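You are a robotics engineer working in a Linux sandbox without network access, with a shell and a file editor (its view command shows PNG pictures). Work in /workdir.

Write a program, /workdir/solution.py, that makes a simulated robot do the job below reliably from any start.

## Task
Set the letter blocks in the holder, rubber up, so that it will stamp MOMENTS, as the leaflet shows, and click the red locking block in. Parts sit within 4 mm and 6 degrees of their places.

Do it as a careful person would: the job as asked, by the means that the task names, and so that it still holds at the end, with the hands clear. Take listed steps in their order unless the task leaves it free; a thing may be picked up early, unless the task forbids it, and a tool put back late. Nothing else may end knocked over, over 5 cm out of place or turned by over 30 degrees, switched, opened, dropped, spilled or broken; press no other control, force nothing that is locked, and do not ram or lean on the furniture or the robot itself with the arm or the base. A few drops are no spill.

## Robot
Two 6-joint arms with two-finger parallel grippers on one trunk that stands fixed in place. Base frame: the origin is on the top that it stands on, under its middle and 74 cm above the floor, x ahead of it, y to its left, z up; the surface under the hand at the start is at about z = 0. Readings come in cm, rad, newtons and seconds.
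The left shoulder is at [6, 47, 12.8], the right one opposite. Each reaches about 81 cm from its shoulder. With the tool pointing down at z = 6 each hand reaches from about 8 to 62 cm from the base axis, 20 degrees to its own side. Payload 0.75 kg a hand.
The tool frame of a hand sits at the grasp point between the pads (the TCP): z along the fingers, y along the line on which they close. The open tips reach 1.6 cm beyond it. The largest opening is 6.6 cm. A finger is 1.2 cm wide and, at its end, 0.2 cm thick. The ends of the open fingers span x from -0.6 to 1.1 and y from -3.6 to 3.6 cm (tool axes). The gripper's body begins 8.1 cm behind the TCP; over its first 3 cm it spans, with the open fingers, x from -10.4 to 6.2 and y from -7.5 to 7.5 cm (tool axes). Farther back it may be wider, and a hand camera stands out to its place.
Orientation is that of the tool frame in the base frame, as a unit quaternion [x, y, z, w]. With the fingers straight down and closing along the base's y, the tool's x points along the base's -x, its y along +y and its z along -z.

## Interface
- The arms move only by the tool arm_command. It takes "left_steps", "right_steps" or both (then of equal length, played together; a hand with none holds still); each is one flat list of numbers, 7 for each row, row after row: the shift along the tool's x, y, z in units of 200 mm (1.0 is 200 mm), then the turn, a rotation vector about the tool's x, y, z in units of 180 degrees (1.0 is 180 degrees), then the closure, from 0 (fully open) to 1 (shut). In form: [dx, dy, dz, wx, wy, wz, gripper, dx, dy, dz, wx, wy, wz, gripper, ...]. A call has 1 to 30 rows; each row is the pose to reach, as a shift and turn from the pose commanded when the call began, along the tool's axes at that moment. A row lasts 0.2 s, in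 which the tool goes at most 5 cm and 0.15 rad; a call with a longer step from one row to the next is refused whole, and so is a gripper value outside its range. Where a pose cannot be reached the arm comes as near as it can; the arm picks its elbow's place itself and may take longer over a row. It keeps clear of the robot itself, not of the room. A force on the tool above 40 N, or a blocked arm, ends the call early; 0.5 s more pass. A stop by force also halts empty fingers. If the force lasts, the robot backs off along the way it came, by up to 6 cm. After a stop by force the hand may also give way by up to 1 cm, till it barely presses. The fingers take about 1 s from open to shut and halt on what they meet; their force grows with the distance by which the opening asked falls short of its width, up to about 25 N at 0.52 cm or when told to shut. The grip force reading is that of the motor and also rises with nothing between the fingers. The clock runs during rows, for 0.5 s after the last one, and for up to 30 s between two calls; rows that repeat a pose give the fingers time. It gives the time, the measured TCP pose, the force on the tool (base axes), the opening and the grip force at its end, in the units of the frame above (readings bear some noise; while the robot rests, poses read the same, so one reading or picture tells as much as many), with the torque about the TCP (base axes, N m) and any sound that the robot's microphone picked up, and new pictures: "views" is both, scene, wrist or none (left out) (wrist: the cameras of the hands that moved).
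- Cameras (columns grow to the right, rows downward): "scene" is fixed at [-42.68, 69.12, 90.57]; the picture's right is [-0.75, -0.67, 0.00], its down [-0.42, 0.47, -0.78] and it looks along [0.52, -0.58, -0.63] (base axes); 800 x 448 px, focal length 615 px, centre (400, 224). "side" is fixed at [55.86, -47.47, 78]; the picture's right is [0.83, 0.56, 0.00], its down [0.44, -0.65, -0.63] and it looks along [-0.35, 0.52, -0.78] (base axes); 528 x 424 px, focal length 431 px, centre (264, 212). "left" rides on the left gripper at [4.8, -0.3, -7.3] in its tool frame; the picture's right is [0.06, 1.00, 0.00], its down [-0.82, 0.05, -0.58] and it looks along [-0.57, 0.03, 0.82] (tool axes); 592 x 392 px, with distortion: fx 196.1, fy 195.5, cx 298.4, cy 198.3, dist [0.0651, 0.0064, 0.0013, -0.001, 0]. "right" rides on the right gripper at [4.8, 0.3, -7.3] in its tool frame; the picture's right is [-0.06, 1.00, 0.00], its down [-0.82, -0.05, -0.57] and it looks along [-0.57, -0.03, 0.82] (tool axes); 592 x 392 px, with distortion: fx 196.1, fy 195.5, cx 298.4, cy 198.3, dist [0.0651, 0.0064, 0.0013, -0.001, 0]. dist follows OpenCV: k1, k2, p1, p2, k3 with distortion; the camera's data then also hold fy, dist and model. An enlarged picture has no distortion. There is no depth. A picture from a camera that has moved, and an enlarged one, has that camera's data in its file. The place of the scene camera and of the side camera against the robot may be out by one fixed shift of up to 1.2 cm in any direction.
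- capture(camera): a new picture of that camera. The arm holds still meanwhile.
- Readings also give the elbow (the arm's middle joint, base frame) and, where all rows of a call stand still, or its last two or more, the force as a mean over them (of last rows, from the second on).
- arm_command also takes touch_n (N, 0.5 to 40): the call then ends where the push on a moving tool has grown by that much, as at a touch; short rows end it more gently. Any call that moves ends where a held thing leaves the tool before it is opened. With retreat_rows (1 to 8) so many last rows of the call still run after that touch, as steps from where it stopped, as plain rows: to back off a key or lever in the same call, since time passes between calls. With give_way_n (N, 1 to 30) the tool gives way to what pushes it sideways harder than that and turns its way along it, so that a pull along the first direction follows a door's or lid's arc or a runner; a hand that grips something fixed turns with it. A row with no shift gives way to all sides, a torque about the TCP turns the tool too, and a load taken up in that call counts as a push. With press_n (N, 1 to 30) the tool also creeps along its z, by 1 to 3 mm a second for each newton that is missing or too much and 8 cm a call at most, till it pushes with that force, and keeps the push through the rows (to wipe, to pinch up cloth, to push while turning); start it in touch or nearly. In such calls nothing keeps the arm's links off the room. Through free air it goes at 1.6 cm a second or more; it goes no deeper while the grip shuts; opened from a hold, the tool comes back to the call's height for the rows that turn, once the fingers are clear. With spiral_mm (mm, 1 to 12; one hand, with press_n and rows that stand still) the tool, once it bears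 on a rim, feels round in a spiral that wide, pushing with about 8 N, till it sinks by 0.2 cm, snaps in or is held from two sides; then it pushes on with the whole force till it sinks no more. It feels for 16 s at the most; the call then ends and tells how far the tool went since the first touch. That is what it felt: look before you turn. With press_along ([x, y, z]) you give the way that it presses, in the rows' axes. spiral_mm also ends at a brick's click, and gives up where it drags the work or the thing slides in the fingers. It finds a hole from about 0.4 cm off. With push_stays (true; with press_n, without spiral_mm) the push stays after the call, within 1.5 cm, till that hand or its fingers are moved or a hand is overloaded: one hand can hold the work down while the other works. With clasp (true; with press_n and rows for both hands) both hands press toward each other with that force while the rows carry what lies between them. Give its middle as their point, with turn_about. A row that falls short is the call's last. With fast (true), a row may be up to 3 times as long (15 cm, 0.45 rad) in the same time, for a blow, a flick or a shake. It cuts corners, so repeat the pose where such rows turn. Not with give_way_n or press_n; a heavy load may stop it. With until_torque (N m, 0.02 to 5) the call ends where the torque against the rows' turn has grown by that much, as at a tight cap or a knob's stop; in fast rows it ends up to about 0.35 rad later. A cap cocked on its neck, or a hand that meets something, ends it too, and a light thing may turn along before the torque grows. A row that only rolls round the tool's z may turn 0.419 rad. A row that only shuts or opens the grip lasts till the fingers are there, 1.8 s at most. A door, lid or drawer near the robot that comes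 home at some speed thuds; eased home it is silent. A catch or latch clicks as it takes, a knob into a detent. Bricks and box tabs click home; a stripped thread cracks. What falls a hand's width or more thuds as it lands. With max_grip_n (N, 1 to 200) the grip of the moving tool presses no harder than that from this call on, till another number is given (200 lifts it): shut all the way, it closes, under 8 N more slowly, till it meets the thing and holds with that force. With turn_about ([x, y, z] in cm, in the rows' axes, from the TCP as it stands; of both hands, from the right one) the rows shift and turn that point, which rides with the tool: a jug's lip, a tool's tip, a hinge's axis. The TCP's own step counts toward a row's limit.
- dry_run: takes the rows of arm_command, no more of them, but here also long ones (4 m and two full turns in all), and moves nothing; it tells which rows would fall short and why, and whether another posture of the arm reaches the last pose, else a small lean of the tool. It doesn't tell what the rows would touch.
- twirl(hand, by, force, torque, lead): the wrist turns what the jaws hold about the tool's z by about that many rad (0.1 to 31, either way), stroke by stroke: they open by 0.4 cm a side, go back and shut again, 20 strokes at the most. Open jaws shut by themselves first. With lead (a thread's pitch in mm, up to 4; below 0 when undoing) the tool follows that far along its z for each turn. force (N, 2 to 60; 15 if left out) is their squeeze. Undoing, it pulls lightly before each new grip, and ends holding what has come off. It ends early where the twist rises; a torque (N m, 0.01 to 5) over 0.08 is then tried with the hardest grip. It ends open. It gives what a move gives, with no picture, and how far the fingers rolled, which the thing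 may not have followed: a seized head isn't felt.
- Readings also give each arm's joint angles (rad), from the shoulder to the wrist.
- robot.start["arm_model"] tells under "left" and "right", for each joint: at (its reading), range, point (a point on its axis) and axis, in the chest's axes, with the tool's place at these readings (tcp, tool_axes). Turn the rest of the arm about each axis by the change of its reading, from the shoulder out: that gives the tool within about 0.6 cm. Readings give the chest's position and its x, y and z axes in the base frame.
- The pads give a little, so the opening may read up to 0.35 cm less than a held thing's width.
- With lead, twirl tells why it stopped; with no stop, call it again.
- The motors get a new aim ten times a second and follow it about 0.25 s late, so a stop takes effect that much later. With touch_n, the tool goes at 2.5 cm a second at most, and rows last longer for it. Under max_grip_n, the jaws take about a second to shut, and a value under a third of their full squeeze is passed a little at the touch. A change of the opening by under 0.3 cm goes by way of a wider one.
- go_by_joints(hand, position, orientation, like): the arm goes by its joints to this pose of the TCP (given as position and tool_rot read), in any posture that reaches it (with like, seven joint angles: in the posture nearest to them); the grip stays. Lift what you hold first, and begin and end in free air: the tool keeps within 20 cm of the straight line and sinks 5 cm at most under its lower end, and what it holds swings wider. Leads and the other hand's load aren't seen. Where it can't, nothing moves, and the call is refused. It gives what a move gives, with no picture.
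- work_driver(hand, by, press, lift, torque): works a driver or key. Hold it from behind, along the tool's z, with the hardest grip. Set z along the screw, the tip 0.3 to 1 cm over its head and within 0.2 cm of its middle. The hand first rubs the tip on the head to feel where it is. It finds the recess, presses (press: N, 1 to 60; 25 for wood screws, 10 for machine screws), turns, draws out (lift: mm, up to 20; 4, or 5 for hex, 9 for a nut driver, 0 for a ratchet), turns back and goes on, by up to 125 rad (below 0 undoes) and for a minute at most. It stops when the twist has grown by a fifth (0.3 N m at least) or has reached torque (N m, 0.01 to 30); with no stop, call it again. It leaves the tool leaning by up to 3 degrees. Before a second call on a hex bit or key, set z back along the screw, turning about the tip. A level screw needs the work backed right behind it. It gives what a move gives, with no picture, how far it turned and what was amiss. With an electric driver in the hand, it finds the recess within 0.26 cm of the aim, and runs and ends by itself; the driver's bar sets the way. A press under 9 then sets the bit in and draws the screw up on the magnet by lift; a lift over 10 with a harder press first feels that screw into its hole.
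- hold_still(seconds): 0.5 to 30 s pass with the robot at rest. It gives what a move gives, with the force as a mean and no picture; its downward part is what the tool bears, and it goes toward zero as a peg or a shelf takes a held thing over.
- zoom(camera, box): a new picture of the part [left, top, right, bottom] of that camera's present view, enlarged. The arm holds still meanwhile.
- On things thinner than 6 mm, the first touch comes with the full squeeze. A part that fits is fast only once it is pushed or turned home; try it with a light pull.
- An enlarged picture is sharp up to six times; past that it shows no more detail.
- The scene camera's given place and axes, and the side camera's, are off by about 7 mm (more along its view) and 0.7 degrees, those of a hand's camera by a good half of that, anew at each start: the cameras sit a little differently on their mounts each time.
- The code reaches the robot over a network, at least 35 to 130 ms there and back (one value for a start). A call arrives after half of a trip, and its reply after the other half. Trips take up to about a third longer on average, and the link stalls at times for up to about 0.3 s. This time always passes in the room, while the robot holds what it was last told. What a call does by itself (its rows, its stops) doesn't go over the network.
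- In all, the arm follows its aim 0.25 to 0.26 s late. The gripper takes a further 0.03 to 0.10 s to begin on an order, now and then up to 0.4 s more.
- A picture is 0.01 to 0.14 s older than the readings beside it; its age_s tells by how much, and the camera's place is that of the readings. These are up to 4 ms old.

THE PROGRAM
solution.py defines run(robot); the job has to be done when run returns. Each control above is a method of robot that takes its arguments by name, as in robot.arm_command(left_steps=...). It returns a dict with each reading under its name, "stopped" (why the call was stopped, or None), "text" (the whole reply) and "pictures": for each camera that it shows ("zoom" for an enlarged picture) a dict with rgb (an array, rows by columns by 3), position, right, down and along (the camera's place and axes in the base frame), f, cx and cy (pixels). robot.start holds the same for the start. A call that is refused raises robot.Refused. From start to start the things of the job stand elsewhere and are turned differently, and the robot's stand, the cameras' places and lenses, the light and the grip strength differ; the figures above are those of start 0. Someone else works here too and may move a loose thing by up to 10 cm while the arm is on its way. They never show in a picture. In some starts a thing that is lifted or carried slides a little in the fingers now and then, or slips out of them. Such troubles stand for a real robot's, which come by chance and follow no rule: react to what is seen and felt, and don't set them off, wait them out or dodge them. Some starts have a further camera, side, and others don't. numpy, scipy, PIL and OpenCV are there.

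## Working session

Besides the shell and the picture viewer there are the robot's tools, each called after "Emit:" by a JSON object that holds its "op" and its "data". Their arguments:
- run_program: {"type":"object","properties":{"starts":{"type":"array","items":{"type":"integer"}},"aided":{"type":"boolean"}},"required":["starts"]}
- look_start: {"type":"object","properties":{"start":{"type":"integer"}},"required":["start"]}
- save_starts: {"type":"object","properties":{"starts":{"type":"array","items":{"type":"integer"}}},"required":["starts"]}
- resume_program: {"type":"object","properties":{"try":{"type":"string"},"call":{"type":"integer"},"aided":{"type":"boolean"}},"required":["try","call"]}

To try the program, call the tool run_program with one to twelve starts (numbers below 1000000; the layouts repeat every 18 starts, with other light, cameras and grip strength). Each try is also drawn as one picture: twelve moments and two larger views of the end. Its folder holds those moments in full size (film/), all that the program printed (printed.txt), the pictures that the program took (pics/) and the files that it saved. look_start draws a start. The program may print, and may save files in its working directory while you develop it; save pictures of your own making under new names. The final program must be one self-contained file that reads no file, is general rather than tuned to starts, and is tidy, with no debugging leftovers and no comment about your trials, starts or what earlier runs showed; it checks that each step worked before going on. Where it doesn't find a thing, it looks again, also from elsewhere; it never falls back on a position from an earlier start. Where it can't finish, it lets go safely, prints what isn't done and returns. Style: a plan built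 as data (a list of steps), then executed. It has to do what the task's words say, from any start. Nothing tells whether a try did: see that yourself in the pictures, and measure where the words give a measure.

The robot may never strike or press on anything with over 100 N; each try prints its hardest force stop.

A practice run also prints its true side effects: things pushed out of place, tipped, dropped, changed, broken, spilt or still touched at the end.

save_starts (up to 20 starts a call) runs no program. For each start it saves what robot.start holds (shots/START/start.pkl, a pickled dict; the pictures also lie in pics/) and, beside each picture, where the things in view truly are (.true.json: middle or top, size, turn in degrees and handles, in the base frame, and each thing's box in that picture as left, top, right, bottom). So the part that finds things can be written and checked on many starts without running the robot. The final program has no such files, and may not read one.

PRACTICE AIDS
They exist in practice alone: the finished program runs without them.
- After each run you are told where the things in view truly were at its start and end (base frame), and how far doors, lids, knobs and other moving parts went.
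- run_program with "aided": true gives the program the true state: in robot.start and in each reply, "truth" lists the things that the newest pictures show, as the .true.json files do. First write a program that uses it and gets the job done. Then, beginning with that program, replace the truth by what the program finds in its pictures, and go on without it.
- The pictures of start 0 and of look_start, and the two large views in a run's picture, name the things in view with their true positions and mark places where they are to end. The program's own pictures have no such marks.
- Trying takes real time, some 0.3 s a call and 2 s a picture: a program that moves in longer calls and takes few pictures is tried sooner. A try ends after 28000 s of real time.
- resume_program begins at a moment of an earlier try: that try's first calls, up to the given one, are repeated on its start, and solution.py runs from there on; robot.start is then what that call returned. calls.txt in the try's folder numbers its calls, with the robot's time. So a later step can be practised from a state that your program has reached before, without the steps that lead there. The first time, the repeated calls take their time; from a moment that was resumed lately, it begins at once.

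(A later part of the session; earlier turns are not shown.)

View /workdir/runs/002_start0/film.png

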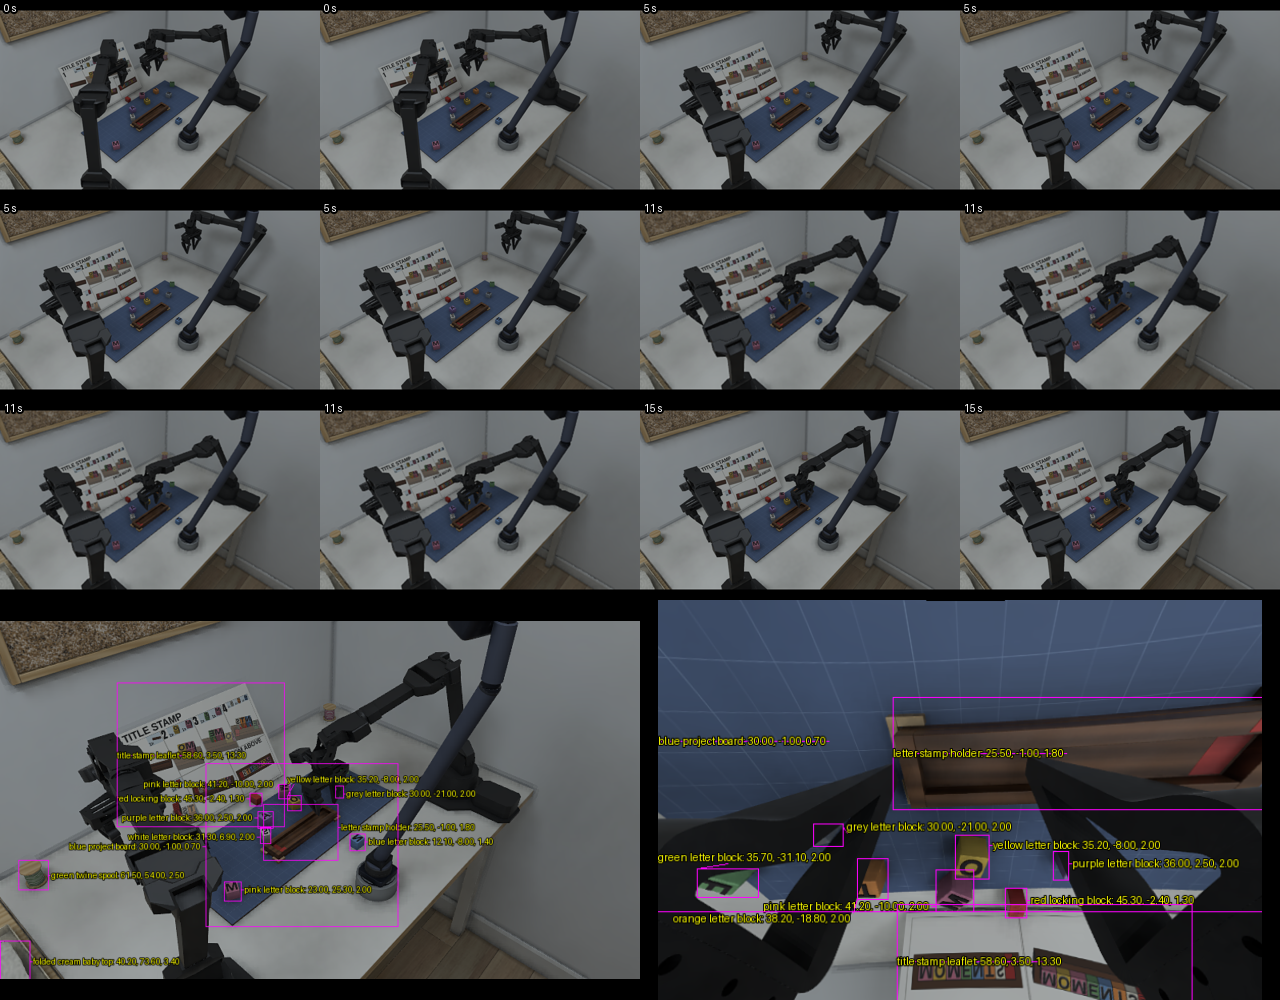

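View /workdir/runs/002_start0/pics/003_zoom.png

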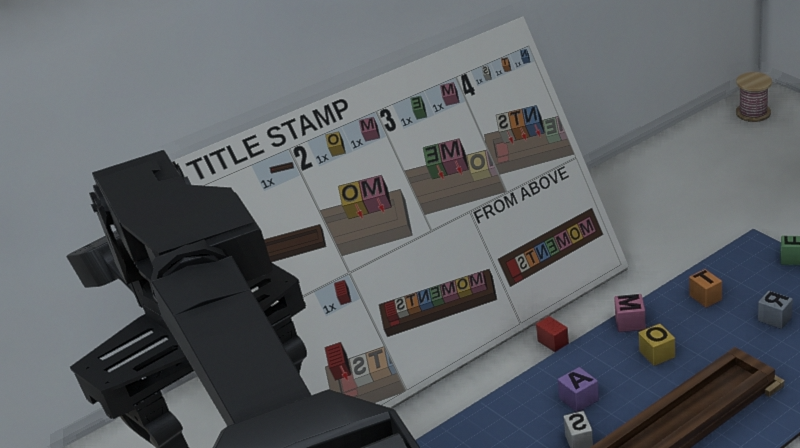

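View /workdir/runs/002_start0/pics/004_zoom.png

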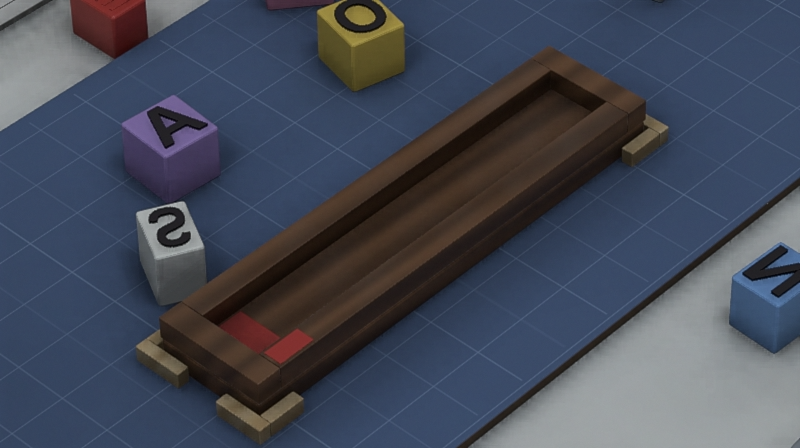

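View /workdir/runs/002_start0/pics/006_zoom.png

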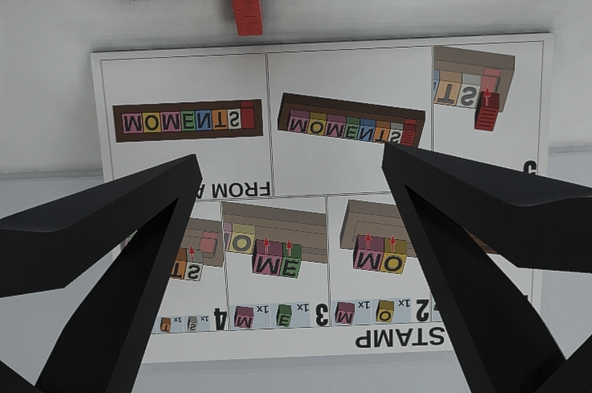

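View /workdir/runs/002_start0/pics/009_zoom.png

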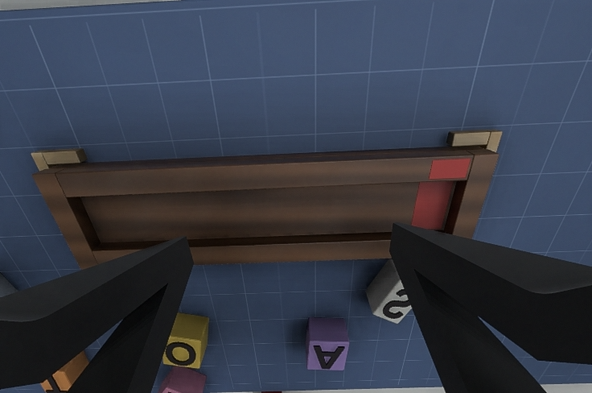

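View /workdir/runs/002_start0/pics/011_zoom.png

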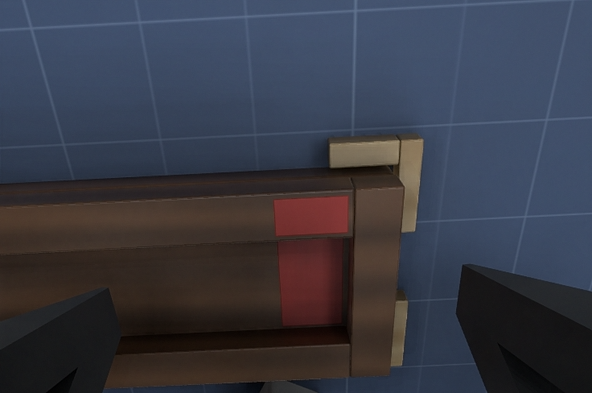

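```bash
cd /workdir; mkdir -p dev; cat > dev/xlib.py <<'EOF'
import numpy as np, pickle, time
from scipy.spatial.transform import Rotation as Ro
D=np.diag([-1.,1,-1])
def Rz(a): return Ro.from_euler('z',a,degrees=True).as_matrix()
def Ry(a): return Ro.from_euler('y',a,degrees=True).as_matrix()
def Rx(a): return Ro.from_euler('x',a,degrees=True).as_matrix()
class X:
    def __init__(s,robot):
        s.robot=robot; st=robot.start; s.log=[]; s.last=st
        s.cmd={h:(np.array(st[h+'_position'],float),Ro.from_quat(st[h+'_tool_rot']).as_matrix()) for h in('left','right')}
        s.g={'left':0,'right':0}; s.rec('start',st)
    def rec(s,tag,r,**k):
        s.log.append(dict(tag=tag,r=r,cmd={h:(a.copy(),b.copy()) for h,(a,b) in s.cmd.items()},**k))
    def save(s):
        pickle.dump(s.log,open('log.pkl','wb'))
    def pose(s,h): return np.array(s.last[h+'_position']),Ro.from_quat(s.last[h+'_tool_rot']).as_matrix()
    def rows(s,h,p,R,g,step=3,hold=0):
        p0,R0=s.cmd[h]
        d=R0.T@(np.array(p)-p0); w=Ro.from_matrix(R0.T@R).as_rotvec()
        n=int(max(np.linalg.norm(d)/step,np.linalg.norm(w)/0.14))+1
        rows=[]
        for i in list(range(1,n+1))+[n]*hold: rows+=list(d*i/n/20)+list(w*i/n/np.pi)+[g]
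        return [float(v) for v in rows]
    def mv(s,h,p=None,R=None,g=None,step=3,hold=0,tag='mv',show=True,**k):
        if p is None: p=s.cmd[h][0]
        if R is None: R=s.cmd[h][1]
        if g is not None: s.g[h]=g
        r=s.robot.arm_command(**{h+'_steps':s.rows(h,p,R,s.g[h],step,hold)},**k)
        s.last=r
        s.cmd[h]=(np.array(p,float),R)
        q,Q=s.pose(h)
        if show: print(tag,h,'t',r['time_s'],'cmd',np.round(p,2),'err',np.round(q-p,2),'rot',np.round(np.degrees(Ro.from_matrix(Q@R.T).as_rotvec()),2),'F',r[h+'_wrist_force'],'gap',r[h+'_finger_gap'],r[h+'_finger_force'],'stop',r['stopped'])
        extra=[l for l in r['text'].split('\n') if not l.startswith(('time_s','left_','right_','chest','left joints','right joints'))]
        if extra: print('    >>',extra)
        if r['stopped']: s.cmd[h]=(q,Q)
        s.rec(tag,r,hand=h); return r
    def cap(s,h,tag='cap'):
        r=s.robot.capture(camera=h); s.rec(tag,r,hand=h,read=s.last); return r
    def zoom(s,h,box,tag='zoom'):
        r=s.robot.zoom(camera=h,box=[int(v) for v in box]); s.rec(tag,r,hand=h,read=s.last,box=box); return r
    def still(s,t):
        r=s.robot.hold_still(seconds=t); s.last=r; s.rec('still',r); return r
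EOF
cat > dev/e1.py <<'EOF'
def run(robot):
    x=X(robot)
    T={}
    for t in robot.start['truth']: T.setdefault(t['name'].split()[0],[]).append(t)
    print(robot.start['truth'][0])
    x.mv('left',[30,40,25],D)
    r=robot.dry_run(right_steps=x.rows('right',[48,20,3],D,0,step=30)); print(r)
    r=robot.dry_run(right_steps=x.rows('right',[5,-3,5],D,0,step=5)); print(r)
    def lookat(h,pt,dist,Rt,half,tag):
        cam=np.array([4.8,0.3 if h=='right' else -0.3,-7.3]); ray=np.array([0,0,1.])
        p=np.array(pt)-Rt@(cam+ray*dist)
        x.mv(h,p,Rt,hold=5,tag=tag)
        r=x.cap(h,tag); print(r.keys())
        c=r['pictures'][h]; v=np.array(pt)-c['position']
        u=c['cx']+c['f']*(v@c['right'])/(v@c['along']); w=c['cy']+c['f']*(v@c['down'])/(v@c['along'])
        print(u,w)
        x.zoom(h,[u-half*1.5,max(0,w-half),u+half*1.5,max(0,w-half)+2*half],tag)
    for n in ['pink','yellow','orange','green','grey','blue','red']:
        t=T[n][0]; c=np.array(t['centre'])+[0,0,1.4]
        Rt=D if n!='blue' else Rz(90)@D
        lookat('right',c,15,Rt,50,n)
    x.mv('right',[30,-30,20],D)
    for n in ['purple','white']:
        t=T[n][0]; c=np.array(t['centre'])+[0,0,1.4]
        lookat('left',c,15,D,50,n)
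    x.save()
EOF
cat dev/xlib.py dev/e1.py > solution.py
```

```text
(no output)
```

Emit:
{"op": "run_program", "data": {"starts": [0], "aided": true}}

```text
start 0: the program ran to its end; ended at 36 s after 31 calls; force stops 0; side effects: none; picture: runs/003_start0/film.png
truly, at the start (base frame, cm): pink letter block middle [41.2, -10.0, 2.0], turned 141.0 degrees; yellow letter block middle [35.2, -8.0, 2.0], turned 76.0 degrees; pink letter block middle [23.0, 25.3, 2.0], turned -119.0 degrees; green letter block middle [35.7, -31.1, 2.0], turned 131.0 degrees; blue letter block middle [12.1, -8.0, 1.4], turned -3.0 degrees; orange letter block middle [38.2, -18.8, 2.0], turned -98.0 degrees; white letter block middle [31.3, 6.9, 2.0], turned 62.0 degrees; red locking block middle [45.3, -2.4, 1.3], turned 89.0 degrees; grey letter block middle [30.0, -21.0, 2.0], turned -78.0 degrees; letter stamp holder middle [25.5, -1.0, 1.8], turned -90.0 degrees; blue project board middle [30.0, -1.0, 0.7], turned -90.0 degrees; purple letter block middle [36.0, 2.5, 2.0], turned -95.0 degrees; title stamp leaflet middle [58.6, 3.5, 13.3], turned -91.0 degrees
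truly, at the end (base frame, cm): pink letter block middle [41.2, -10.0, 2.0], turned 141.0 degrees; yellow letter block middle [35.2, -8.0, 2.0], turned 76.0 degrees; pink letter block middle [23.0, 25.3, 2.0], turned -119.0 degrees; green letter block middle [35.7, -31.1, 2.0], turned 131.0 degrees; blue letter block middle [12.1, -8.0, 1.4], turned -3.0 degrees; orange letter block middle [38.2, -18.8, 2.0], turned -98.0 degrees; white letter block middle [31.3, 6.9, 2.0], turned 62.0 degrees; red locking block middle [45.3, -2.4, 1.3], turned 89.0 degrees; purple letter block middle [36.0, 2.5, 2.0], turned -95.0 degrees; blue project board middle [30.0, -1.0, 0.7], turned -90.0 degrees; letter stamp holder middle [25.5, -1.0, 1.8], turned -90.0 degrees; title stamp leaflet middle [58.6, 3.5, 13.3], turned -91.0 degrees; grey letter block middle [30.0, -21.0, 2.0], turned -78.0 degrees; pink twine spool middle [62.5, -55.0, 2.5], turned 90.0 degrees
tilt': 0, 'foot_top_z': [2.2, 4.6]}, {'name': 'folded blue baby top', 'centre': [40.4, 73.8, 1.4], 'size': [16.3, 17.8, 2.0], 'yaw': -91.0, 'tilt': 0, 'foot_top_z': [0.2, 2.6]}], 'pictures': {}}
pink right t 5.9 cmd [ 46.  -10.3  11.1] err [-0.2  -0.26  0.17] rot [-0.11  0.46 -0.23] F [-4.8, -5.1, -1.6] gap 6.6 0.1 stop None
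dict_keys(['stopped', 'text', 'taken', 'truth', 'pictures'])
302.7867417259744 65.12359291743161
yellow right t 8.7 cmd [40.  -8.3 11.1] err [ 0.05 -0.02 -0.99] rot [-0.69  0.92  0.  ] F [4.5, 5.4, 0.7] gap 6.6 0.0 stop None
dict_keys(['stopped', 'text', 'taken', 'truth', 'pictures'])
300.4869742311034 61.632015073848805
orange right t 11.5 cmd [ 43.  -19.1  11.1] err [ 0.17 -0.02 -0.78] rot [-0.23  0.92 -0.23] F [4.8, 3.3, -0.2] gap 6.6 0.1 stop None
dict_keys(['stopped', 'text', 'taken', 'truth', 'pictures'])
299.4729831307866 59.41917484423726
green right t 14.5 cmd [ 40.5 -31.4  11.1] err [ 0.12  0.18 -0.46] rot [0.23 0.8  0.  ] F [3.8, 3.2, -0.2] gap 6.6 0.1 stop None
dict_keys(['stopped', 'text', 'taken', 'truth', 'pictures'])
294.94181543050587 60.33637281861601
grey right t 17.3 cmd [ 34.8 -21.3  11.1] err [0.   0.   0.11] rot [ 0.57  0.11 -0.11] F [-3.0, -3.2, -0.7] gap 6.6 0.1 stop None
dict_keys(['stopped', 'text', 'taken', 'truth', 'pictures'])
297.19860099628636 61.083759971292096
blue right t 21.7 cmd [12.4 -3.2 10.5] err [ 0.13 -0.22  0.04] rot [-0.   -0.49 -0.4 ] F [-0.9, -3.6, 0.0] gap 6.6 0.0 stop None
dict_keys(['stopped', 'text', 'taken', 'truth', 'pictures'])
301.1596754839747 63.56186460371086
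red right t 25.1 cmd [50.1 -2.7 10.4] err [-6.46 -0.17  0.31] rot [ 0.34 -0.23 15.74] F [-2.5, -3.3, -0.8] gap 6.6 0.0 stop None
    >> ['right hand out of reach, approached as far as the arm can: row 11 (row 11: the arm is stretched; short by 0.8 cm and 0.035 rad)']
dict_keys(['stopped', 'text', 'taken', 'truth', 'pictures'])
299.64287042016844 158.61058283071617
mv right t 28.7 cmd [ 30 -30  20] err [ 1.71 -4.42 -0.09] rot [ 0.46  0.   15.63] F [3.3, 1.4, 1.1] gap 6.6 0.1 stop None
purple left t 33.2 cmd [40.8  2.8 11.1] err [ 0.01 -0.2   0.09] rot [ 0.11  0.11 -0.23] F [-6.2, 6.9, -2.1] gap 6.6 0.1 stop None
dict_keys(['stopped', 'text', 'taken', 'truth', 'pictures'])
301.20707958246663 61.56059533293035
white left t 35.8 cmd [36.1  7.2 11.1] err [ 0.1  -0.07 -0.82] rot [0.8  0.69 0.  ] F [4.4, -6.7, 0.1] gap 6.6 0.1 stop None
dict_keys(['stopped', 'text', 'taken', 'truth', 'pictures'])
297.6148475124651 60.6410466575679
```

```bash
cd /workdir; head -c 3500 runs/003_start0/printed.txt | cut -c1-1100; ls runs/003_start0 runs/003_start0/pics; python3 -c "
import pickle,numpy as np,cv2
L=pickle.load(open('runs/003_start0/log.pkl','rb'))
z=[e['r']['pictures']['zoom'] for e in L if 'box' in e]
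print([ (p['f'],p['cx'],p['cy']) for p in z])
z=[p['rgb'] for p in z]
print([p.shape for p in z])
z=[cv2.resize(p,(592,392)) for p in z]
cv2.imwrite('v/a.png',np.vstack([np.hstack(z[i:i+3]) for i in (0,3,6)])[...,::-1])
"
```

```text
{'name': 'pink letter block', 'centre': [41.2, -10.0, 2.0], 'size': [3.1, 3.0, 2.8], 'yaw': 141.0, 'tilt': 0, 'foot_top_z': [0.6, 3.5]}
mv left t 2.6 cmd [30 40 25] err [ 0.16 -0.08  0.06] rot [-0.46  0.11  0.  ] F [3.3, -0.8, 1.2] gap 6.6 0.0 stop None
{'stopped': None, 'text': 'right hand would fall short: row 1, 2 (row 1: the arm is stretched; short by 7.5 cm and 0.0 rad; no clear posture reaches the last pose from here)', 'right hand would fall short': 'row 1, 2 (row 1: the arm is stretched; short by 7.5 cm and 0.0 rad; no clear posture reaches the last pose from here)', 'truth': [{'name': 'pink letter block', 'centre': [41.2, -10.0, 2.0], 'size': [3.1, 3.0, 2.8], 'yaw': 141.0, 'tilt': 0, 'foot_top_z': [0.6, 3.5]}, {'name': 'yellow letter block', 'centre': [35.2, -8.0, 2.0], 'size': [2.7, 3.0, 2.8], 'yaw': 76.0, 'tilt': 0, 'foot_top_z': [0.6, 3.5]}, {'name': 'pink letter block', 'centre': [23.0, 25.3, 2.0], 'size': [3.1, 3.0, 2.8], 'yaw': -119.0, 'tilt': 0, 'foot_top_z': [0.6, 3.5]}, {'name': 'green letter block', 'centre': [35.7, -31.1, 2.0], 'size': [2.2, 3.0, 2.8], 'yaw': 131.0, 'tilt': 0, 'foot_top_z': [0.6, 3.5]}, {'name': 'blue letter block', 'centre': [12.1, -8.0, 1.4], 'size': [2.5, 3.0, 2.8], 'yaw': -3.0, 'tilt': 0, 'foot_top_z': [0.0, 2.9]}, {'name': 'orange letter block', 'centre': [38.2, -18.8, 2.0], 'size': [2.4, 3.
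{'stopped': None, 'text': "right hand would fall short: row 7 (row 7: the arm would meet the robot's body; short by 1.4 cm and 0.0 rad; no clear posture reaches the last pose from here; it does with the tool turned by [0.262, 0.0, 0.0] rad about the base axes)", 'right hand would fall short': "row 7 (row 7: the arm would meet the robot's body; short by 1.4 cm and 0.0 rad; no clear posture reaches the last pose from here; it does with the tool turned by [0.262, 0.0, 0.0] rad about the base axes)", 'truth': [{'name': 'pink letter block', 'centre': [41.2, -10.0, 2.0], 'size': [3.1, 3.0, 2.8], 'yaw': 141.0, 'tilt': 0, 'foot_top_z': [0.6, 3.5]}, {'name': 'yellow letter block', 'cent
runs/003_start0:
calls.txt
film
film.png
log.pkl
pics
printed.txt
solution.py

runs/003_start0/pics:
000_left.json
000_left.png
000_right.json
000_right.png
000_scene.json
000_scene.png
000_side.json
000_side.png
006_right.json
006_right.png
007_zoom.json
007_zoom.png
009_right.json
009_right.png
010_zoom.json
010_zoom.png
013_right.json
013_right.png
014_zoom.json
014_zoom.png
016_right.json
016_right.png
017_zoom.json
017_zoom.png
020_right.json
020_right.png
021_zoom.json
021_zoom.png
023_right.json
023_right.png
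024_zoom.json
024_zoom.png
027_right.json
027_right.png
028_zoom.json
028_zoom.png
032_left.json
032_left.png
033_zoom.json
033_zoom.png
035_left.json
035_left.png
036_zoom.json
036_zoom.png
[(789.5, 281.4, 712.9), (789.9, 289.2, 727.8), (790.4, 293.1, 735.3), (790.8, 312.5, 731.8), (790.4, 300.8, 728.1), (789.5, 285.4, 720.4), (775.9, 293.2, 353.9), (790.4, 285.4, 728.2), (790.4, 300.8, 731.6)]
[(393, 592, 3), (393, 592, 3), (393, 592, 3), (393, 592, 3), (393, 592, 3), (393, 592, 3), (393, 592, 3), (393, 592, 3), (393, 592, 3)]
```

View /workdir/v/a.png

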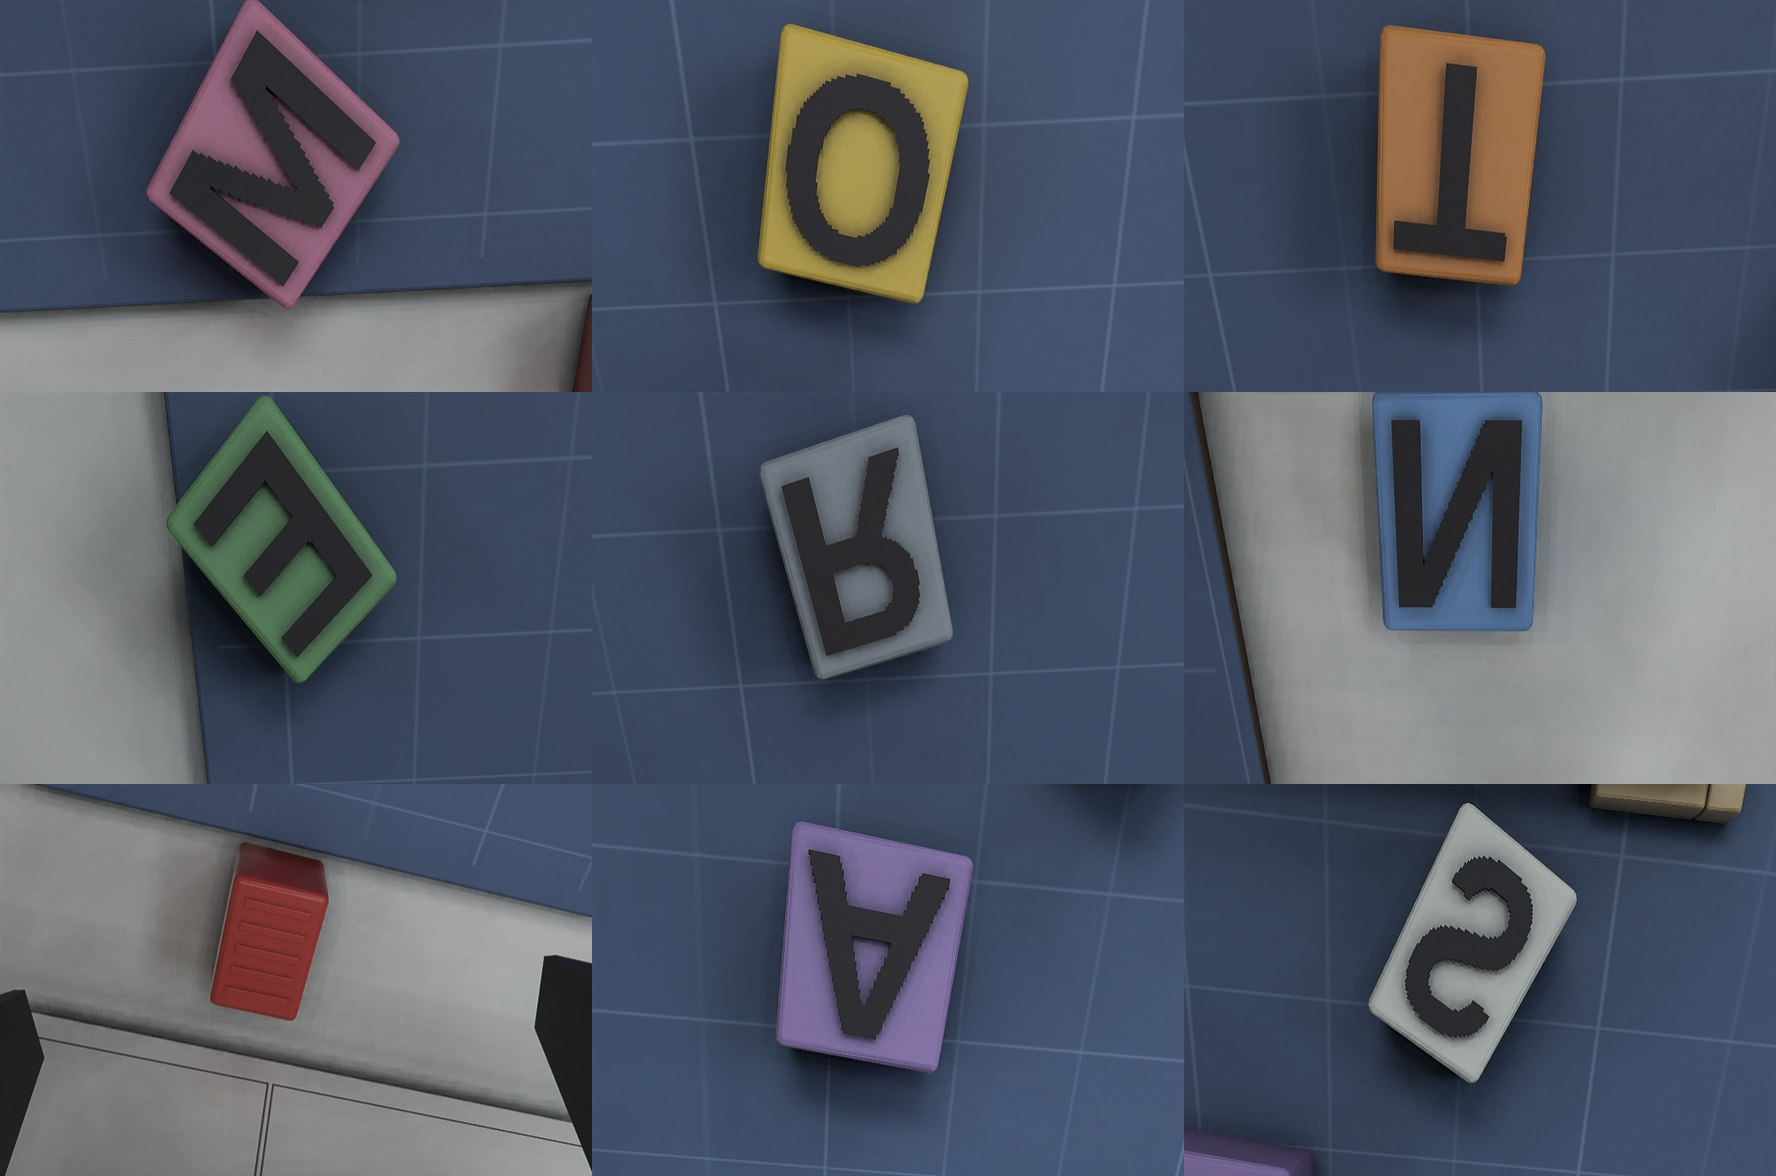

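```bash
cd /workdir; cat > dev/e2.py <<'EOF'
def run(robot):
    x=X(robot)
    def tr(r,n):
        for t in r.get('truth',[]):
            if t['name'].startswith(n): print('   TRUE',n,t['centre'],t['yaw'],t['tilt'],t['foot_top_z'])
    x.mv('left',[30,40,25],D)
    h='right'
    G=Rz(90)@D   # camera on the -y side
    Rg=Rz(-14+0)@G  # block yaw 76 == -104
    x.mv(h,[35.2,-8,12],Rg,hold=3)
    x.mv(h,[35.2,-8,7],Rg,hold=3,step=1.5); x.cap(h)
    x.mv(h,[35.2,-8,4.2],Rg,hold=3,step=1); x.cap(h)
    x.zoom(h,[200,90,400,223],'open')
    r=x.mv(h,g=1,hold=7); tr(r,'yellow')
    r=x.cap(h); x.zoom(h,[200,90,400,223],'closed'); tr(r,'yellow')
    r=x.mv(h,[35.2,-8,9],Rg,hold=3,step=1.5); r=x.cap(h); tr(r,'yellow')
    r=x.mv(h,[25.5,-5,9],G,hold=3); r=x.cap(h); tr(r,'yellow')
    x.zoom(h,[150,30,450,229],'over')
    r=x.mv(h,[25.5,-5,7.3],G,hold=3,step=1); r=x.cap(h); tr(r,'yellow')
    x.zoom(h,[150,30,450,229],'over')
    x.zoom(h,[200,90,400,223],'over')
    for i in range(4):
        r=x.still(2); print(r['right_position'],r['right_tool_rot'],r['right_wrist_force'])
    for d in [0.1,0.1,0.1,0.1,-0.1,-0.1,-0.1,-0.1,-0.1,-0.1,0.2]:
        x.mv(h,x.cmd[h][0]+[d,0,0],hold=2)
    r=x.cap(h); tr(r,'yellow')
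    r=x.mv(h,[25.5,-5,3.5],G,step=0.25,touch_n=6); r=x.cap(h); tr(r,'yellow')
    x.zoom(h,[150,30,450,229],'touch')
    x.zoom('scene',[320,220,430,305],'touch')
    r=x.mv(h,hold=5,press_n=8,spiral_mm=6); r=x.cap(h); tr(r,'yellow')
    x.zoom(h,[150,30,450,229],'touch')
    x.zoom('scene',[320,220,430,305],'touch')
    x.save()
EOF
cat dev/xlib.py dev/e2.py > solution.py
```

```text
(no output)
```

Emit:
{"op": "run_program", "data": {"starts": [0], "aided": true}}

```text
start 0: the program ran to its end; ended at 68 s after 43 calls; force stops 0; side effects: set o1 is still touched; picture: runs/004_start0/film.png
truly, at the start (base frame, cm): pink letter block middle [41.2, -10.0, 2.0], turned 141.0 degrees; yellow letter block middle [35.2, -8.0, 2.0], turned 76.0 degrees; pink letter block middle [23.0, 25.3, 2.0], turned -119.0 degrees; green letter block middle [35.7, -31.1, 2.0], turned 131.0 degrees; blue letter block middle [12.1, -8.0, 1.4], turned -3.0 degrees; orange letter block middle [38.2, -18.8, 2.0], turned -98.0 degrees; white letter block middle [31.3, 6.9, 2.0], turned 62.0 degrees; red locking block middle [45.3, -2.4, 1.3], turned 89.0 degrees; grey letter block middle [30.0, -21.0, 2.0], turned -78.0 degrees; letter stamp holder middle [25.5, -1.0, 1.8], turned -90.0 degrees; blue project board middle [30.0, -1.0, 0.7], turned -90.0 degrees; purple letter block middle [36.0, 2.5, 2.0], turned -95.0 degrees; title stamp leaflet middle [58.6, 3.5, 13.3], turned -91.0 degrees
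truly, at the end (base frame, cm): pink letter block middle [41.2, -10.0, 2.0], turned 141.0 degrees; yellow letter block middle [25.6, -5.4, 3.2], turned 91.0 degrees; pink letter block middle [23.0, 25.3, 2.0], turned -119.0 degrees; green letter block middle [35.7, -31.1, 2.0], turned 131.0 degrees; blue letter block middle [12.1, -8.0, 1.4], turned -3.0 degrees; orange letter block middle [38.2, -18.8, 2.0], turned -98.0 degrees; white letter block middle [31.3, 6.9, 2.0], turned 62.0 degrees; red locking block middle [45.3, -2.4, 1.3], turned 89.0 degrees; letter stamp holder middle [25.5, -1.0, 1.7], turned -90.0 degrees; blue project board middle [30.0, -1.0, 0.7], turned -90.0 degrees; purple letter block middle [36.0, 2.5, 2.0], turned -95.0 degrees; grey letter block middle [30.0, -21.0, 2.0], turned -78.0 degrees; title stamp leaflet middle [58.6, 3.5, 13.3], turned -91.0 degrees; folded cream baby top middle [40.2, 73.6, 3.4], turned -89.0 degrees; green twine spool middle [61.5, 54.0, 2.5], turned 90.0 degrees; folded blue baby top middle [40.4, 73.8, 1.4], turned -91.0 degrees
1.0 0 [3.4, 6.3]
[25.57, -4.83, 7.44] [0.707, -0.707, 0.001, 0.001] [1.3, 1.7, 0.1]
[25.54, -4.87, 7.41] [0.707, -0.707, 0.001, 0.001] [0.3, 1.4, 1.0]
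[25.54, -4.89, 7.38] [0.707, -0.707, 0.001, 0.001] [0.4, 0.8, -0.3]
[25.53, -4.9, 7.36] [0.707, -0.707, 0.001, 0.001] [-0.7, 0.2, 0.1]
mv right t 32.9 cmd [25.6 -5.   7.3] err [-0.07  0.09  0.06] rot [-0.16  0.    0.  ] F [1.1, 1.6, 0.3] gap 2.88 24.8 stop None
mv right t 34.2 cmd [25.7 -5.   7.3] err [-0.12  0.1   0.05] rot [-0.16  0.    0.  ] F [-0.8, -0.8, 0.7] gap 2.88 24.7 stop None
mv right t 35.4 cmd [25.8 -5.   7.3] err [-0.07  0.03  0.04] rot [-0.16  0.    0.  ] F [-0.4, -0.2, 0.6] gap 2.88 25.2 stop None
mv right t 36.7 cmd [25.9 -5.   7.3] err [-0.09  0.01  0.06] rot [-0.16  0.    0.  ] F [-1.0, -0.4, -0.2] gap 2.88 25.2 stop None
mv right t 38.0 cmd [25.8 -5.   7.3] err [0.03 0.   0.05] rot [-0.16  0.    0.  ] F [0.6, 0.7, 0.9] gap 2.88 24.9 stop None
mv right t 39.2 cmd [25.7 -5.   7.3] err [0.13 0.   0.05] rot [-0.16  0.    0.  ] F [0.0, 0.4, 0.2] gap 2.88 24.7 stop None
mv right t 40.5 cmd [25.6 -5.   7.3] err [ 0.23 -0.01  0.04] rot [-0.16  0.    0.  ] F [1.0, 1.7, -0.2] gap 2.88 25.2 stop None
mv right t 41.8 cmd [25.5 -5.   7.3] err [0.27 0.   0.03] rot [-0.24  0.08 -0.16] F [1.0, 1.4, 0.7] gap 2.88 25.0 stop None
mv right t 43.0 cmd [25.4 -5.   7.3] err [ 0.36 -0.01  0.02] rot [-0.24  0.08 -0.16] F [0.8, 2.0, -0.6] gap 2.88 24.7 stop None
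mv right t 44.3 cmd [25.3 -5.   7.3] err [ 0.37  0.03 -0.02] rot [-0.16  0.   -0.16] F [1.4, 2.9, 0.8] gap 2.88 24.5 stop None
mv right t 45.5 cmd [25.5 -5.   7.3] err [ 0.16  0.02 -0.03] rot [-0.24  0.08 -0.16] F [1.5, 2.0, 0.8] gap 2.88 24.9 stop None
   TRUE yellow [25.5, -5.0, 4.7] 91.0 0 [3.2, 6.1]
mv right t 48.8 cmd [25.5 -5.   3.5] err [0.22 0.17 2.32] rot [ 0.65 -0.32 -0.16] F [0.5, 0.7, 2.2] gap 2.88 24.6 stop stopped in row 12 (right hand): the force on the tool changed by as much as was asked; the commanded pose now lies on the row's line, as far along as the tool got
    >> ["stopped in row 12 (right hand): the force on the tool changed by as much as was asked; the commanded pose now lies on the row's line, as far along as the tool got"]
   TRUE yellow [25.5, -4.8, 3.2] 91.0 0 [1.8, 4.7]
mv right t 67.0 cmd [25.72 -4.83  5.82] err [ 0.03 -0.65 -0.05] rot [ 0.08 -0.4  -0.49] F [-2.6, -7.6, 12.5] gap 2.88 25.6 stop None
    >> ['the right tool went since the first touch: [0.03, -0.61, -0.02]']
   TRUE yellow [25.6, -5.5, 3.2] 91.0 1 [1.8, 4.7]
```

```bash
cd /workdir; head -22 runs/004_start0/printed.txt | cut -c1-300; cat > dev/sheet.py <<'EOF'
import sys,pickle,numpy as np,cv2
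def sheet(ims,path,cols=3,size=(592,392),labels=None):
    z=[cv2.resize(np.ascontiguousarray(p),size,interpolation=cv2.INTER_AREA) for p in ims]
    if labels:
        for a,l in zip(z,labels): cv2.putText(a,str(l),(4,16),0,0.55,(255,255,0),1,cv2.LINE_AA)
    while len(z)%cols: z.append(np.zeros_like(z[0]))
    cv2.imwrite(path,np.vstack([np.hstack(z[i:i+cols]) for i in range(0,len(z),cols)])[...,::-1])
if __name__=='__main__':
    L=pickle.load(open(sys.argv[1]+'/log.pkl','rb'))
    P=[(i,e['tag'],p['rgb']) for i,e in enumerate(L) if i for p in e['r']['pictures'].values()]
    print([(k,a,b) for k,(a,b,_) in enumerate(P)])
    sel=[int(a) for a in sys.argv[2:]] or range(len(P))
    sheet([P[k][2] for k in sel],'v/a.png',labels=[f'{k} {P[k][1]}' for k in sel])
EOF
python3 dev/sheet.py runs/004_start0 0 2 3 4 7 9 13 14 16
```

```text
mv left t 2.6 cmd [30 40 25] err [ 0.16 -0.08  0.06] rot [-0.46  0.11  0.  ] F [3.3, -0.8, 1.2] gap 6.6 0.0 stop None
mv right t 6.0 cmd [35.2 -8.  12. ] err [0.12 0.08 0.33] rot [ 0.3  -0.2  -0.38] F [0.8, 0.2, 0.4] gap 6.6 0.1 stop None
mv right t 8.2 cmd [35.2 -8.   7. ] err [0.13 0.1  0.64] rot [ 0.6  -0.4  -0.22] F [1.0, 0.5, 1.5] gap 6.6 0.1 stop None
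mv right t 10.3 cmd [35.2 -8.   4.2] err [0.16 0.13 0.53] rot [ 0.53 -0.31 -0.13] F [0.2, 1.1, 1.6] gap 6.6 0.0 stop None
mv right t 13.5 cmd [35.2 -8.   4.2] err [0.14 0.11 0.43] rot [ 0.44 -0.38 -0.13] F [-1.1, -2.5, 4.1] gap 2.88 25.6 stop None
   TRUE yellow [35.1, -8.0, 2.0] 77.0 1 [0.6, 3.5]
   TRUE yellow [35.1, -8.0, 2.0] 77.0 1 [0.6, 3.5]
mv right t 16.0 cmd [35.2 -8.   9. ] err [-0.06 -0.17 -1.2 ] rot [-1.35  0.98 -0.06] F [-0.2, -0.2, -3.1] gap 2.88 24.6 stop None
   TRUE yellow [34.9, -8.3, 5.2] 77.0 2 [3.8, 6.7]
mv right t 18.3 cmd [25.5 -5.   9. ] err [ 0.05  0.16 -0.66] rot [-1.05  0.41  0.  ] F [2.9, 5.5, -1.3] gap 2.88 24.8 stop None
   TRUE yellow [25.3, -4.9, 5.7] 91.0 1 [4.3, 7.2]
mv right t 20.4 cmd [25.5 -5.   7.3] err [0.09 0.21 0.19] rot [-0.08 -0.08  0.  ] F [1.5, 2.8, 1.8] gap 2.88 24.7 stop None
   TRUE yellow [25.4, -4.8, 4.9] 91.0 0 [3.4, 6.3]
[25.57, -4.83, 7.44] [0.707, -0.707, 0.001, 0.001] [1.3, 1.7, 0.1]
[25.54, -4.87, 7.41] [0.707, -0.707, 0.001, 0.001] [0.3, 1.4, 1.0]
[25.54, -4.89, 7.38] [0.707, -0.707, 0.001, 0.001] [0.4, 0.8, -0.3]
[25.53, -4.9, 7.36] [0.707, -0.707, 0.001, 0.001] [-0.7, 0.2, 0.1]
mv right t 32.9 cmd [25.6 -5.   7.3] err [-0.07  0.09  0.06] rot [-0.16  0.    0.  ] F [1.1, 1.6, 0.3] gap 2.88 24.8 stop None
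mv right t 34.2 cmd [25.7 -5.   7.3] err [-0.12  0.1   0.05] rot [-0.16  0.    0.  ] F [-0.8, -0.8, 0.7] gap 2.88 24.7 stop None
mv right t 35.4 cmd [25.8 -5.   7.3] err [-0.07  0.03  0.04] rot [-0.16  0.    0.  ] F [-0.4, -0.2, 0.6] gap 2.88 25.2 stop None
mv right t 36.7 cmd [25.9 -5.   7.3] err [-0.09  0.01  0.06] rot [-0.16  0.    0.  ] F [-1.0, -0.4, -0.2] gap 2.88 25.2 stop None
mv right t 38.0 cmd [25.8 -5.   7.3] err [0.03 0.   0.05] rot [-0.16  0.    0.  ] F [0.6, 0.7, 0.9] gap 2.88 24.9 stop None
[(0, 4, 'cap'), (1, 6, 'cap'), (2, 7, 'open'), (3, 9, 'cap'), (4, 10, 'closed'), (5, 12, 'cap'), (6, 14, 'cap'), (7, 15, 'over'), (8, 17, 'cap'), (9, 18, 'over'), (10, 19, 'over'), (11, 35, 'cap'), (12, 37, 'cap'), (13, 38, 'touch'), (14, 39, 'touch'), (15, 41, 'cap'), (16, 42, 'touch'), (17, 43, 'touch')]
```

View /workdir/v/a.png

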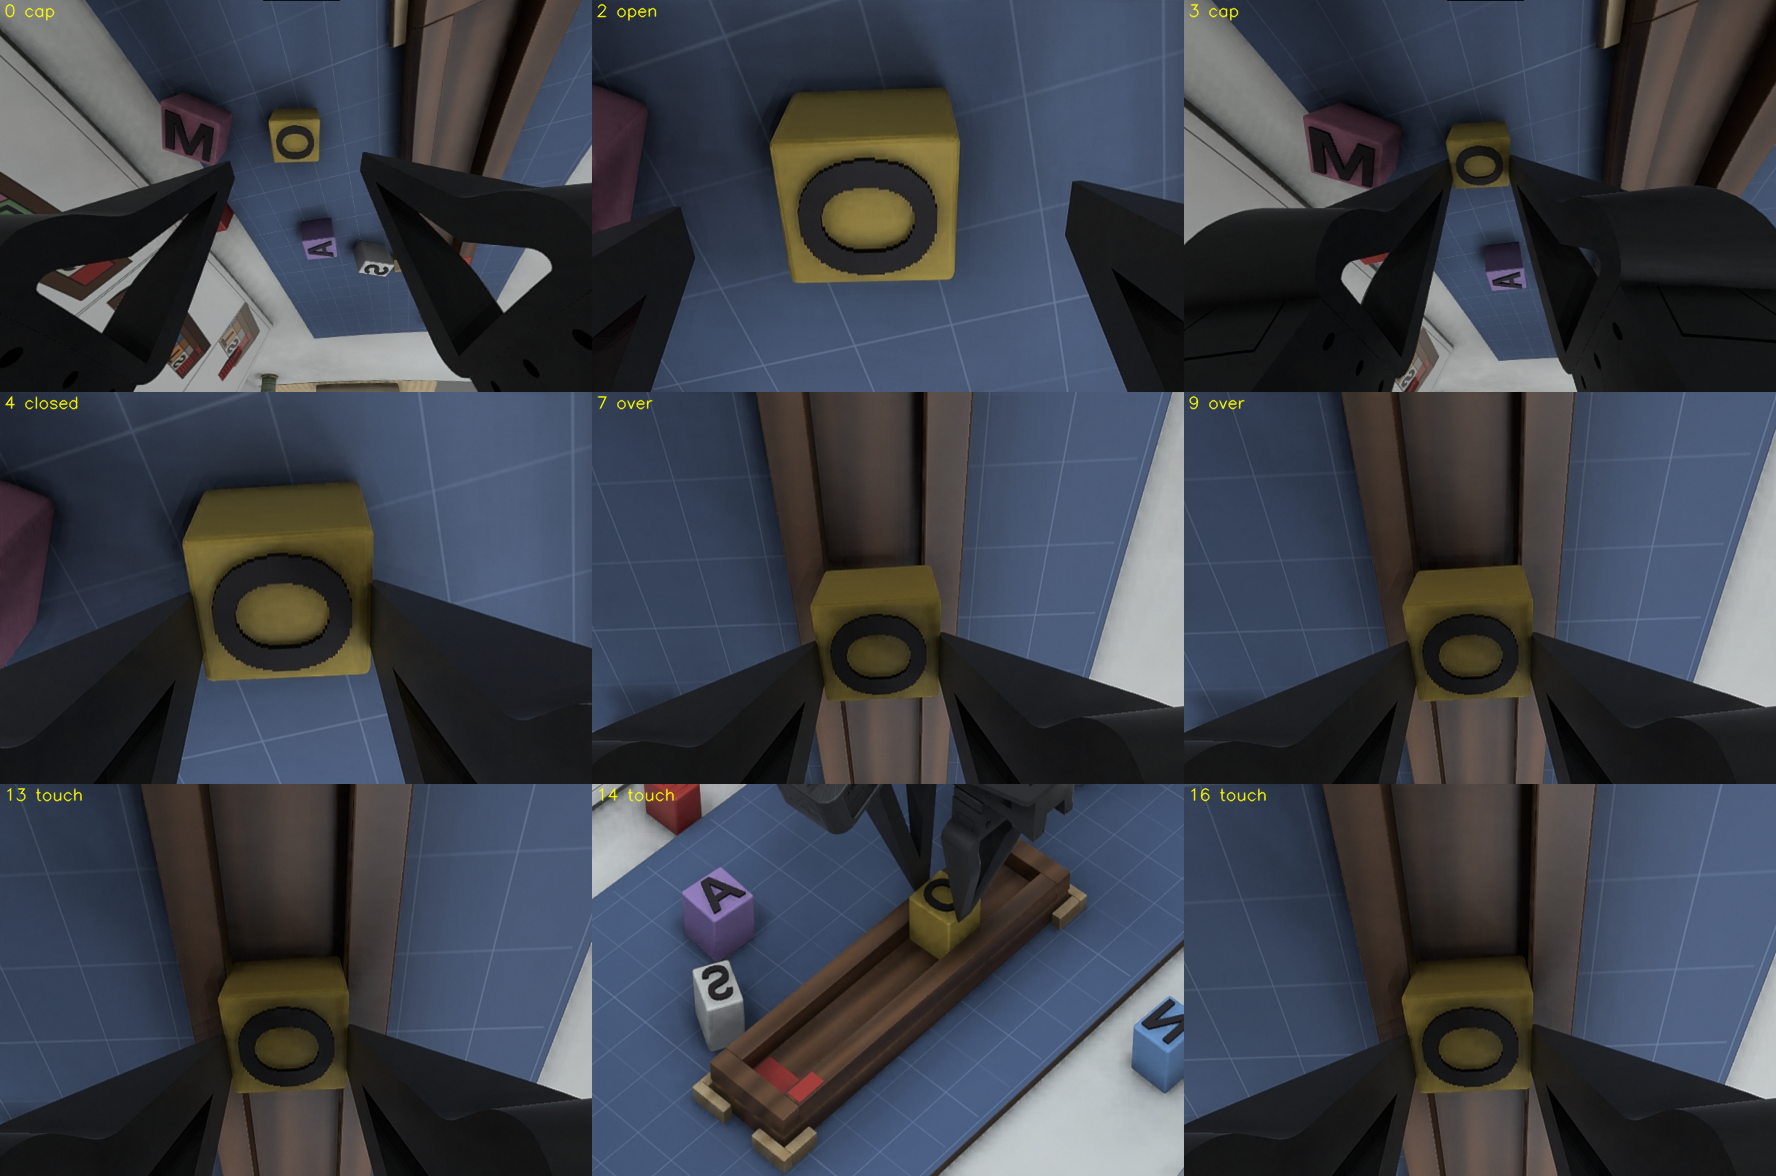

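```bash
cd /workdir; cat > dev/e3.py <<'EOF'
def run(robot):
    x=X(robot)
    def tr(r,n):
        return [(t['centre'],t['yaw'],t['tilt']) for t in r.get('truth',[]) if t['name'].startswith(n)]
    x.mv('left',[30,40,25],D)
    h='right'
    G=Rz(90)@D   # camera on the -y side
    Rg=Rz(-14+0)@G
    x.mv(h,[35.2,-8,12],Rg,hold=3)
    x.mv(h,[35.2,-8,3.6],Rg,hold=3,step=1); x.cap(h)
    r=x.mv(h,g=1,hold=7)
    r=x.mv(h,[35.2,-8,9],Rg,hold=3,step=1.5)
    r=x.mv(h,[25.5,-5,9],G,hold=3); r=x.cap(h)
    for dx,dyaw in [(0,0),(0.1,0),(0.2,0),(0.3,0),(0.4,0),(-0.1,0),(-0.2,0),(-0.3,0),(-0.4,0),(0,2),(0,4),(0,-3),(0,-5),(0,-7)]:
        R=Rz(dyaw)@G
        x.mv(h,[25.5+dx,-5,8.5],R,show=False)
        x.mv(h,[25.5+dx,-5,6.7],R,step=0.5,show=False)
        r=x.still(6); a=tr(r,'yellow'); pa=r['right_position']
        r=x.mv(h,[25.5+dx,-5,3.0],R,step=0.2,touch_n=5,show=False); b=tr(r,'yellow')
        print(dx,dyaw,pa,a,'->',r['right_position'],b,r['right_wrist_force'],bool(r['stopped']))
        q=x.cmd[h][0]; x.cmd[h]=(np.array([25.5+dx,-5,q[2]]),R)
        x.mv(h,[25.5+dx,-5,8.5],R,show=False,step=1)
    x.mv(h,[35.2,-8,9],G);x.mv(h,[35.2,-8,3.0],G,step=0.3,touch_n=4); x.mv(h,g=0,hold=5); x.mv(h,[35.2,-8,12],G); x.mv(h,[30,-30,20],G)
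    # red block with the left hand
    h='left'; G=Rz(-90)@D
    x.mv(h,[40,0,15],G); 
    Rt=Rx(-12)@Ry(0)@G
    Rt=Rx(-14)@G
    x.mv(h,[45.2,-2.4,8],Rt,g=0.3,hold=3); x.cap(h)
    r=x.mv(h,[45.2,-2.4,2.8],Rt,hold=3,step=1); x.cap(h); print(tr(r,'red'))
    r=x.mv(h,g=1,hold=7); print(tr(r,'red'))
    r=x.mv(h,[44,-1,9],Rt,hold=3,step=1); print(tr(r,'red'))
    r=x.mv(h,[25.5,8,8],Rt,hold=3); r=x.still(5); print(tr(r,'red')); r=x.cap(h)
    for i in range(3):
        c,yaw,tilt=tr(r,'red')[0]
        e=np.array([25.5,7.9,4.6])-c
        x.mv(h,x.cmd[h][0]+e,Rz(((90-yaw)+90)%180-90)@x.cmd[h][1],step=0.5); r=x.still(6); print(tr(r,'red'))
    x.zoom(h,[150,30,450,229],'over')
    r=x.mv(h,x.cmd[h][0]-[0,0,3.5],step=0.2,touch_n=5); print(tr(r,'red'))
    x.zoom(h,[150,30,450,229],'over')
    for f in (5,10,15,20,25):
        r=x.mv(h,hold=10,press_n=f); print(f,tr(r,'red'))
    x.zoom(h,[150,30,450,229],'over')
    x.zoom('scene',[320,220,430,305],'touch')
    r=x.mv(h,x.cmd[h][0]+[0,0,2.5],step=0.2,touch_n=8); print(tr(r,'red'),tr(r,'letter stamp'))
    x.save()
EOF
cat dev/xlib.py dev/e3.py > solution.py
```

```text
(no output)
```

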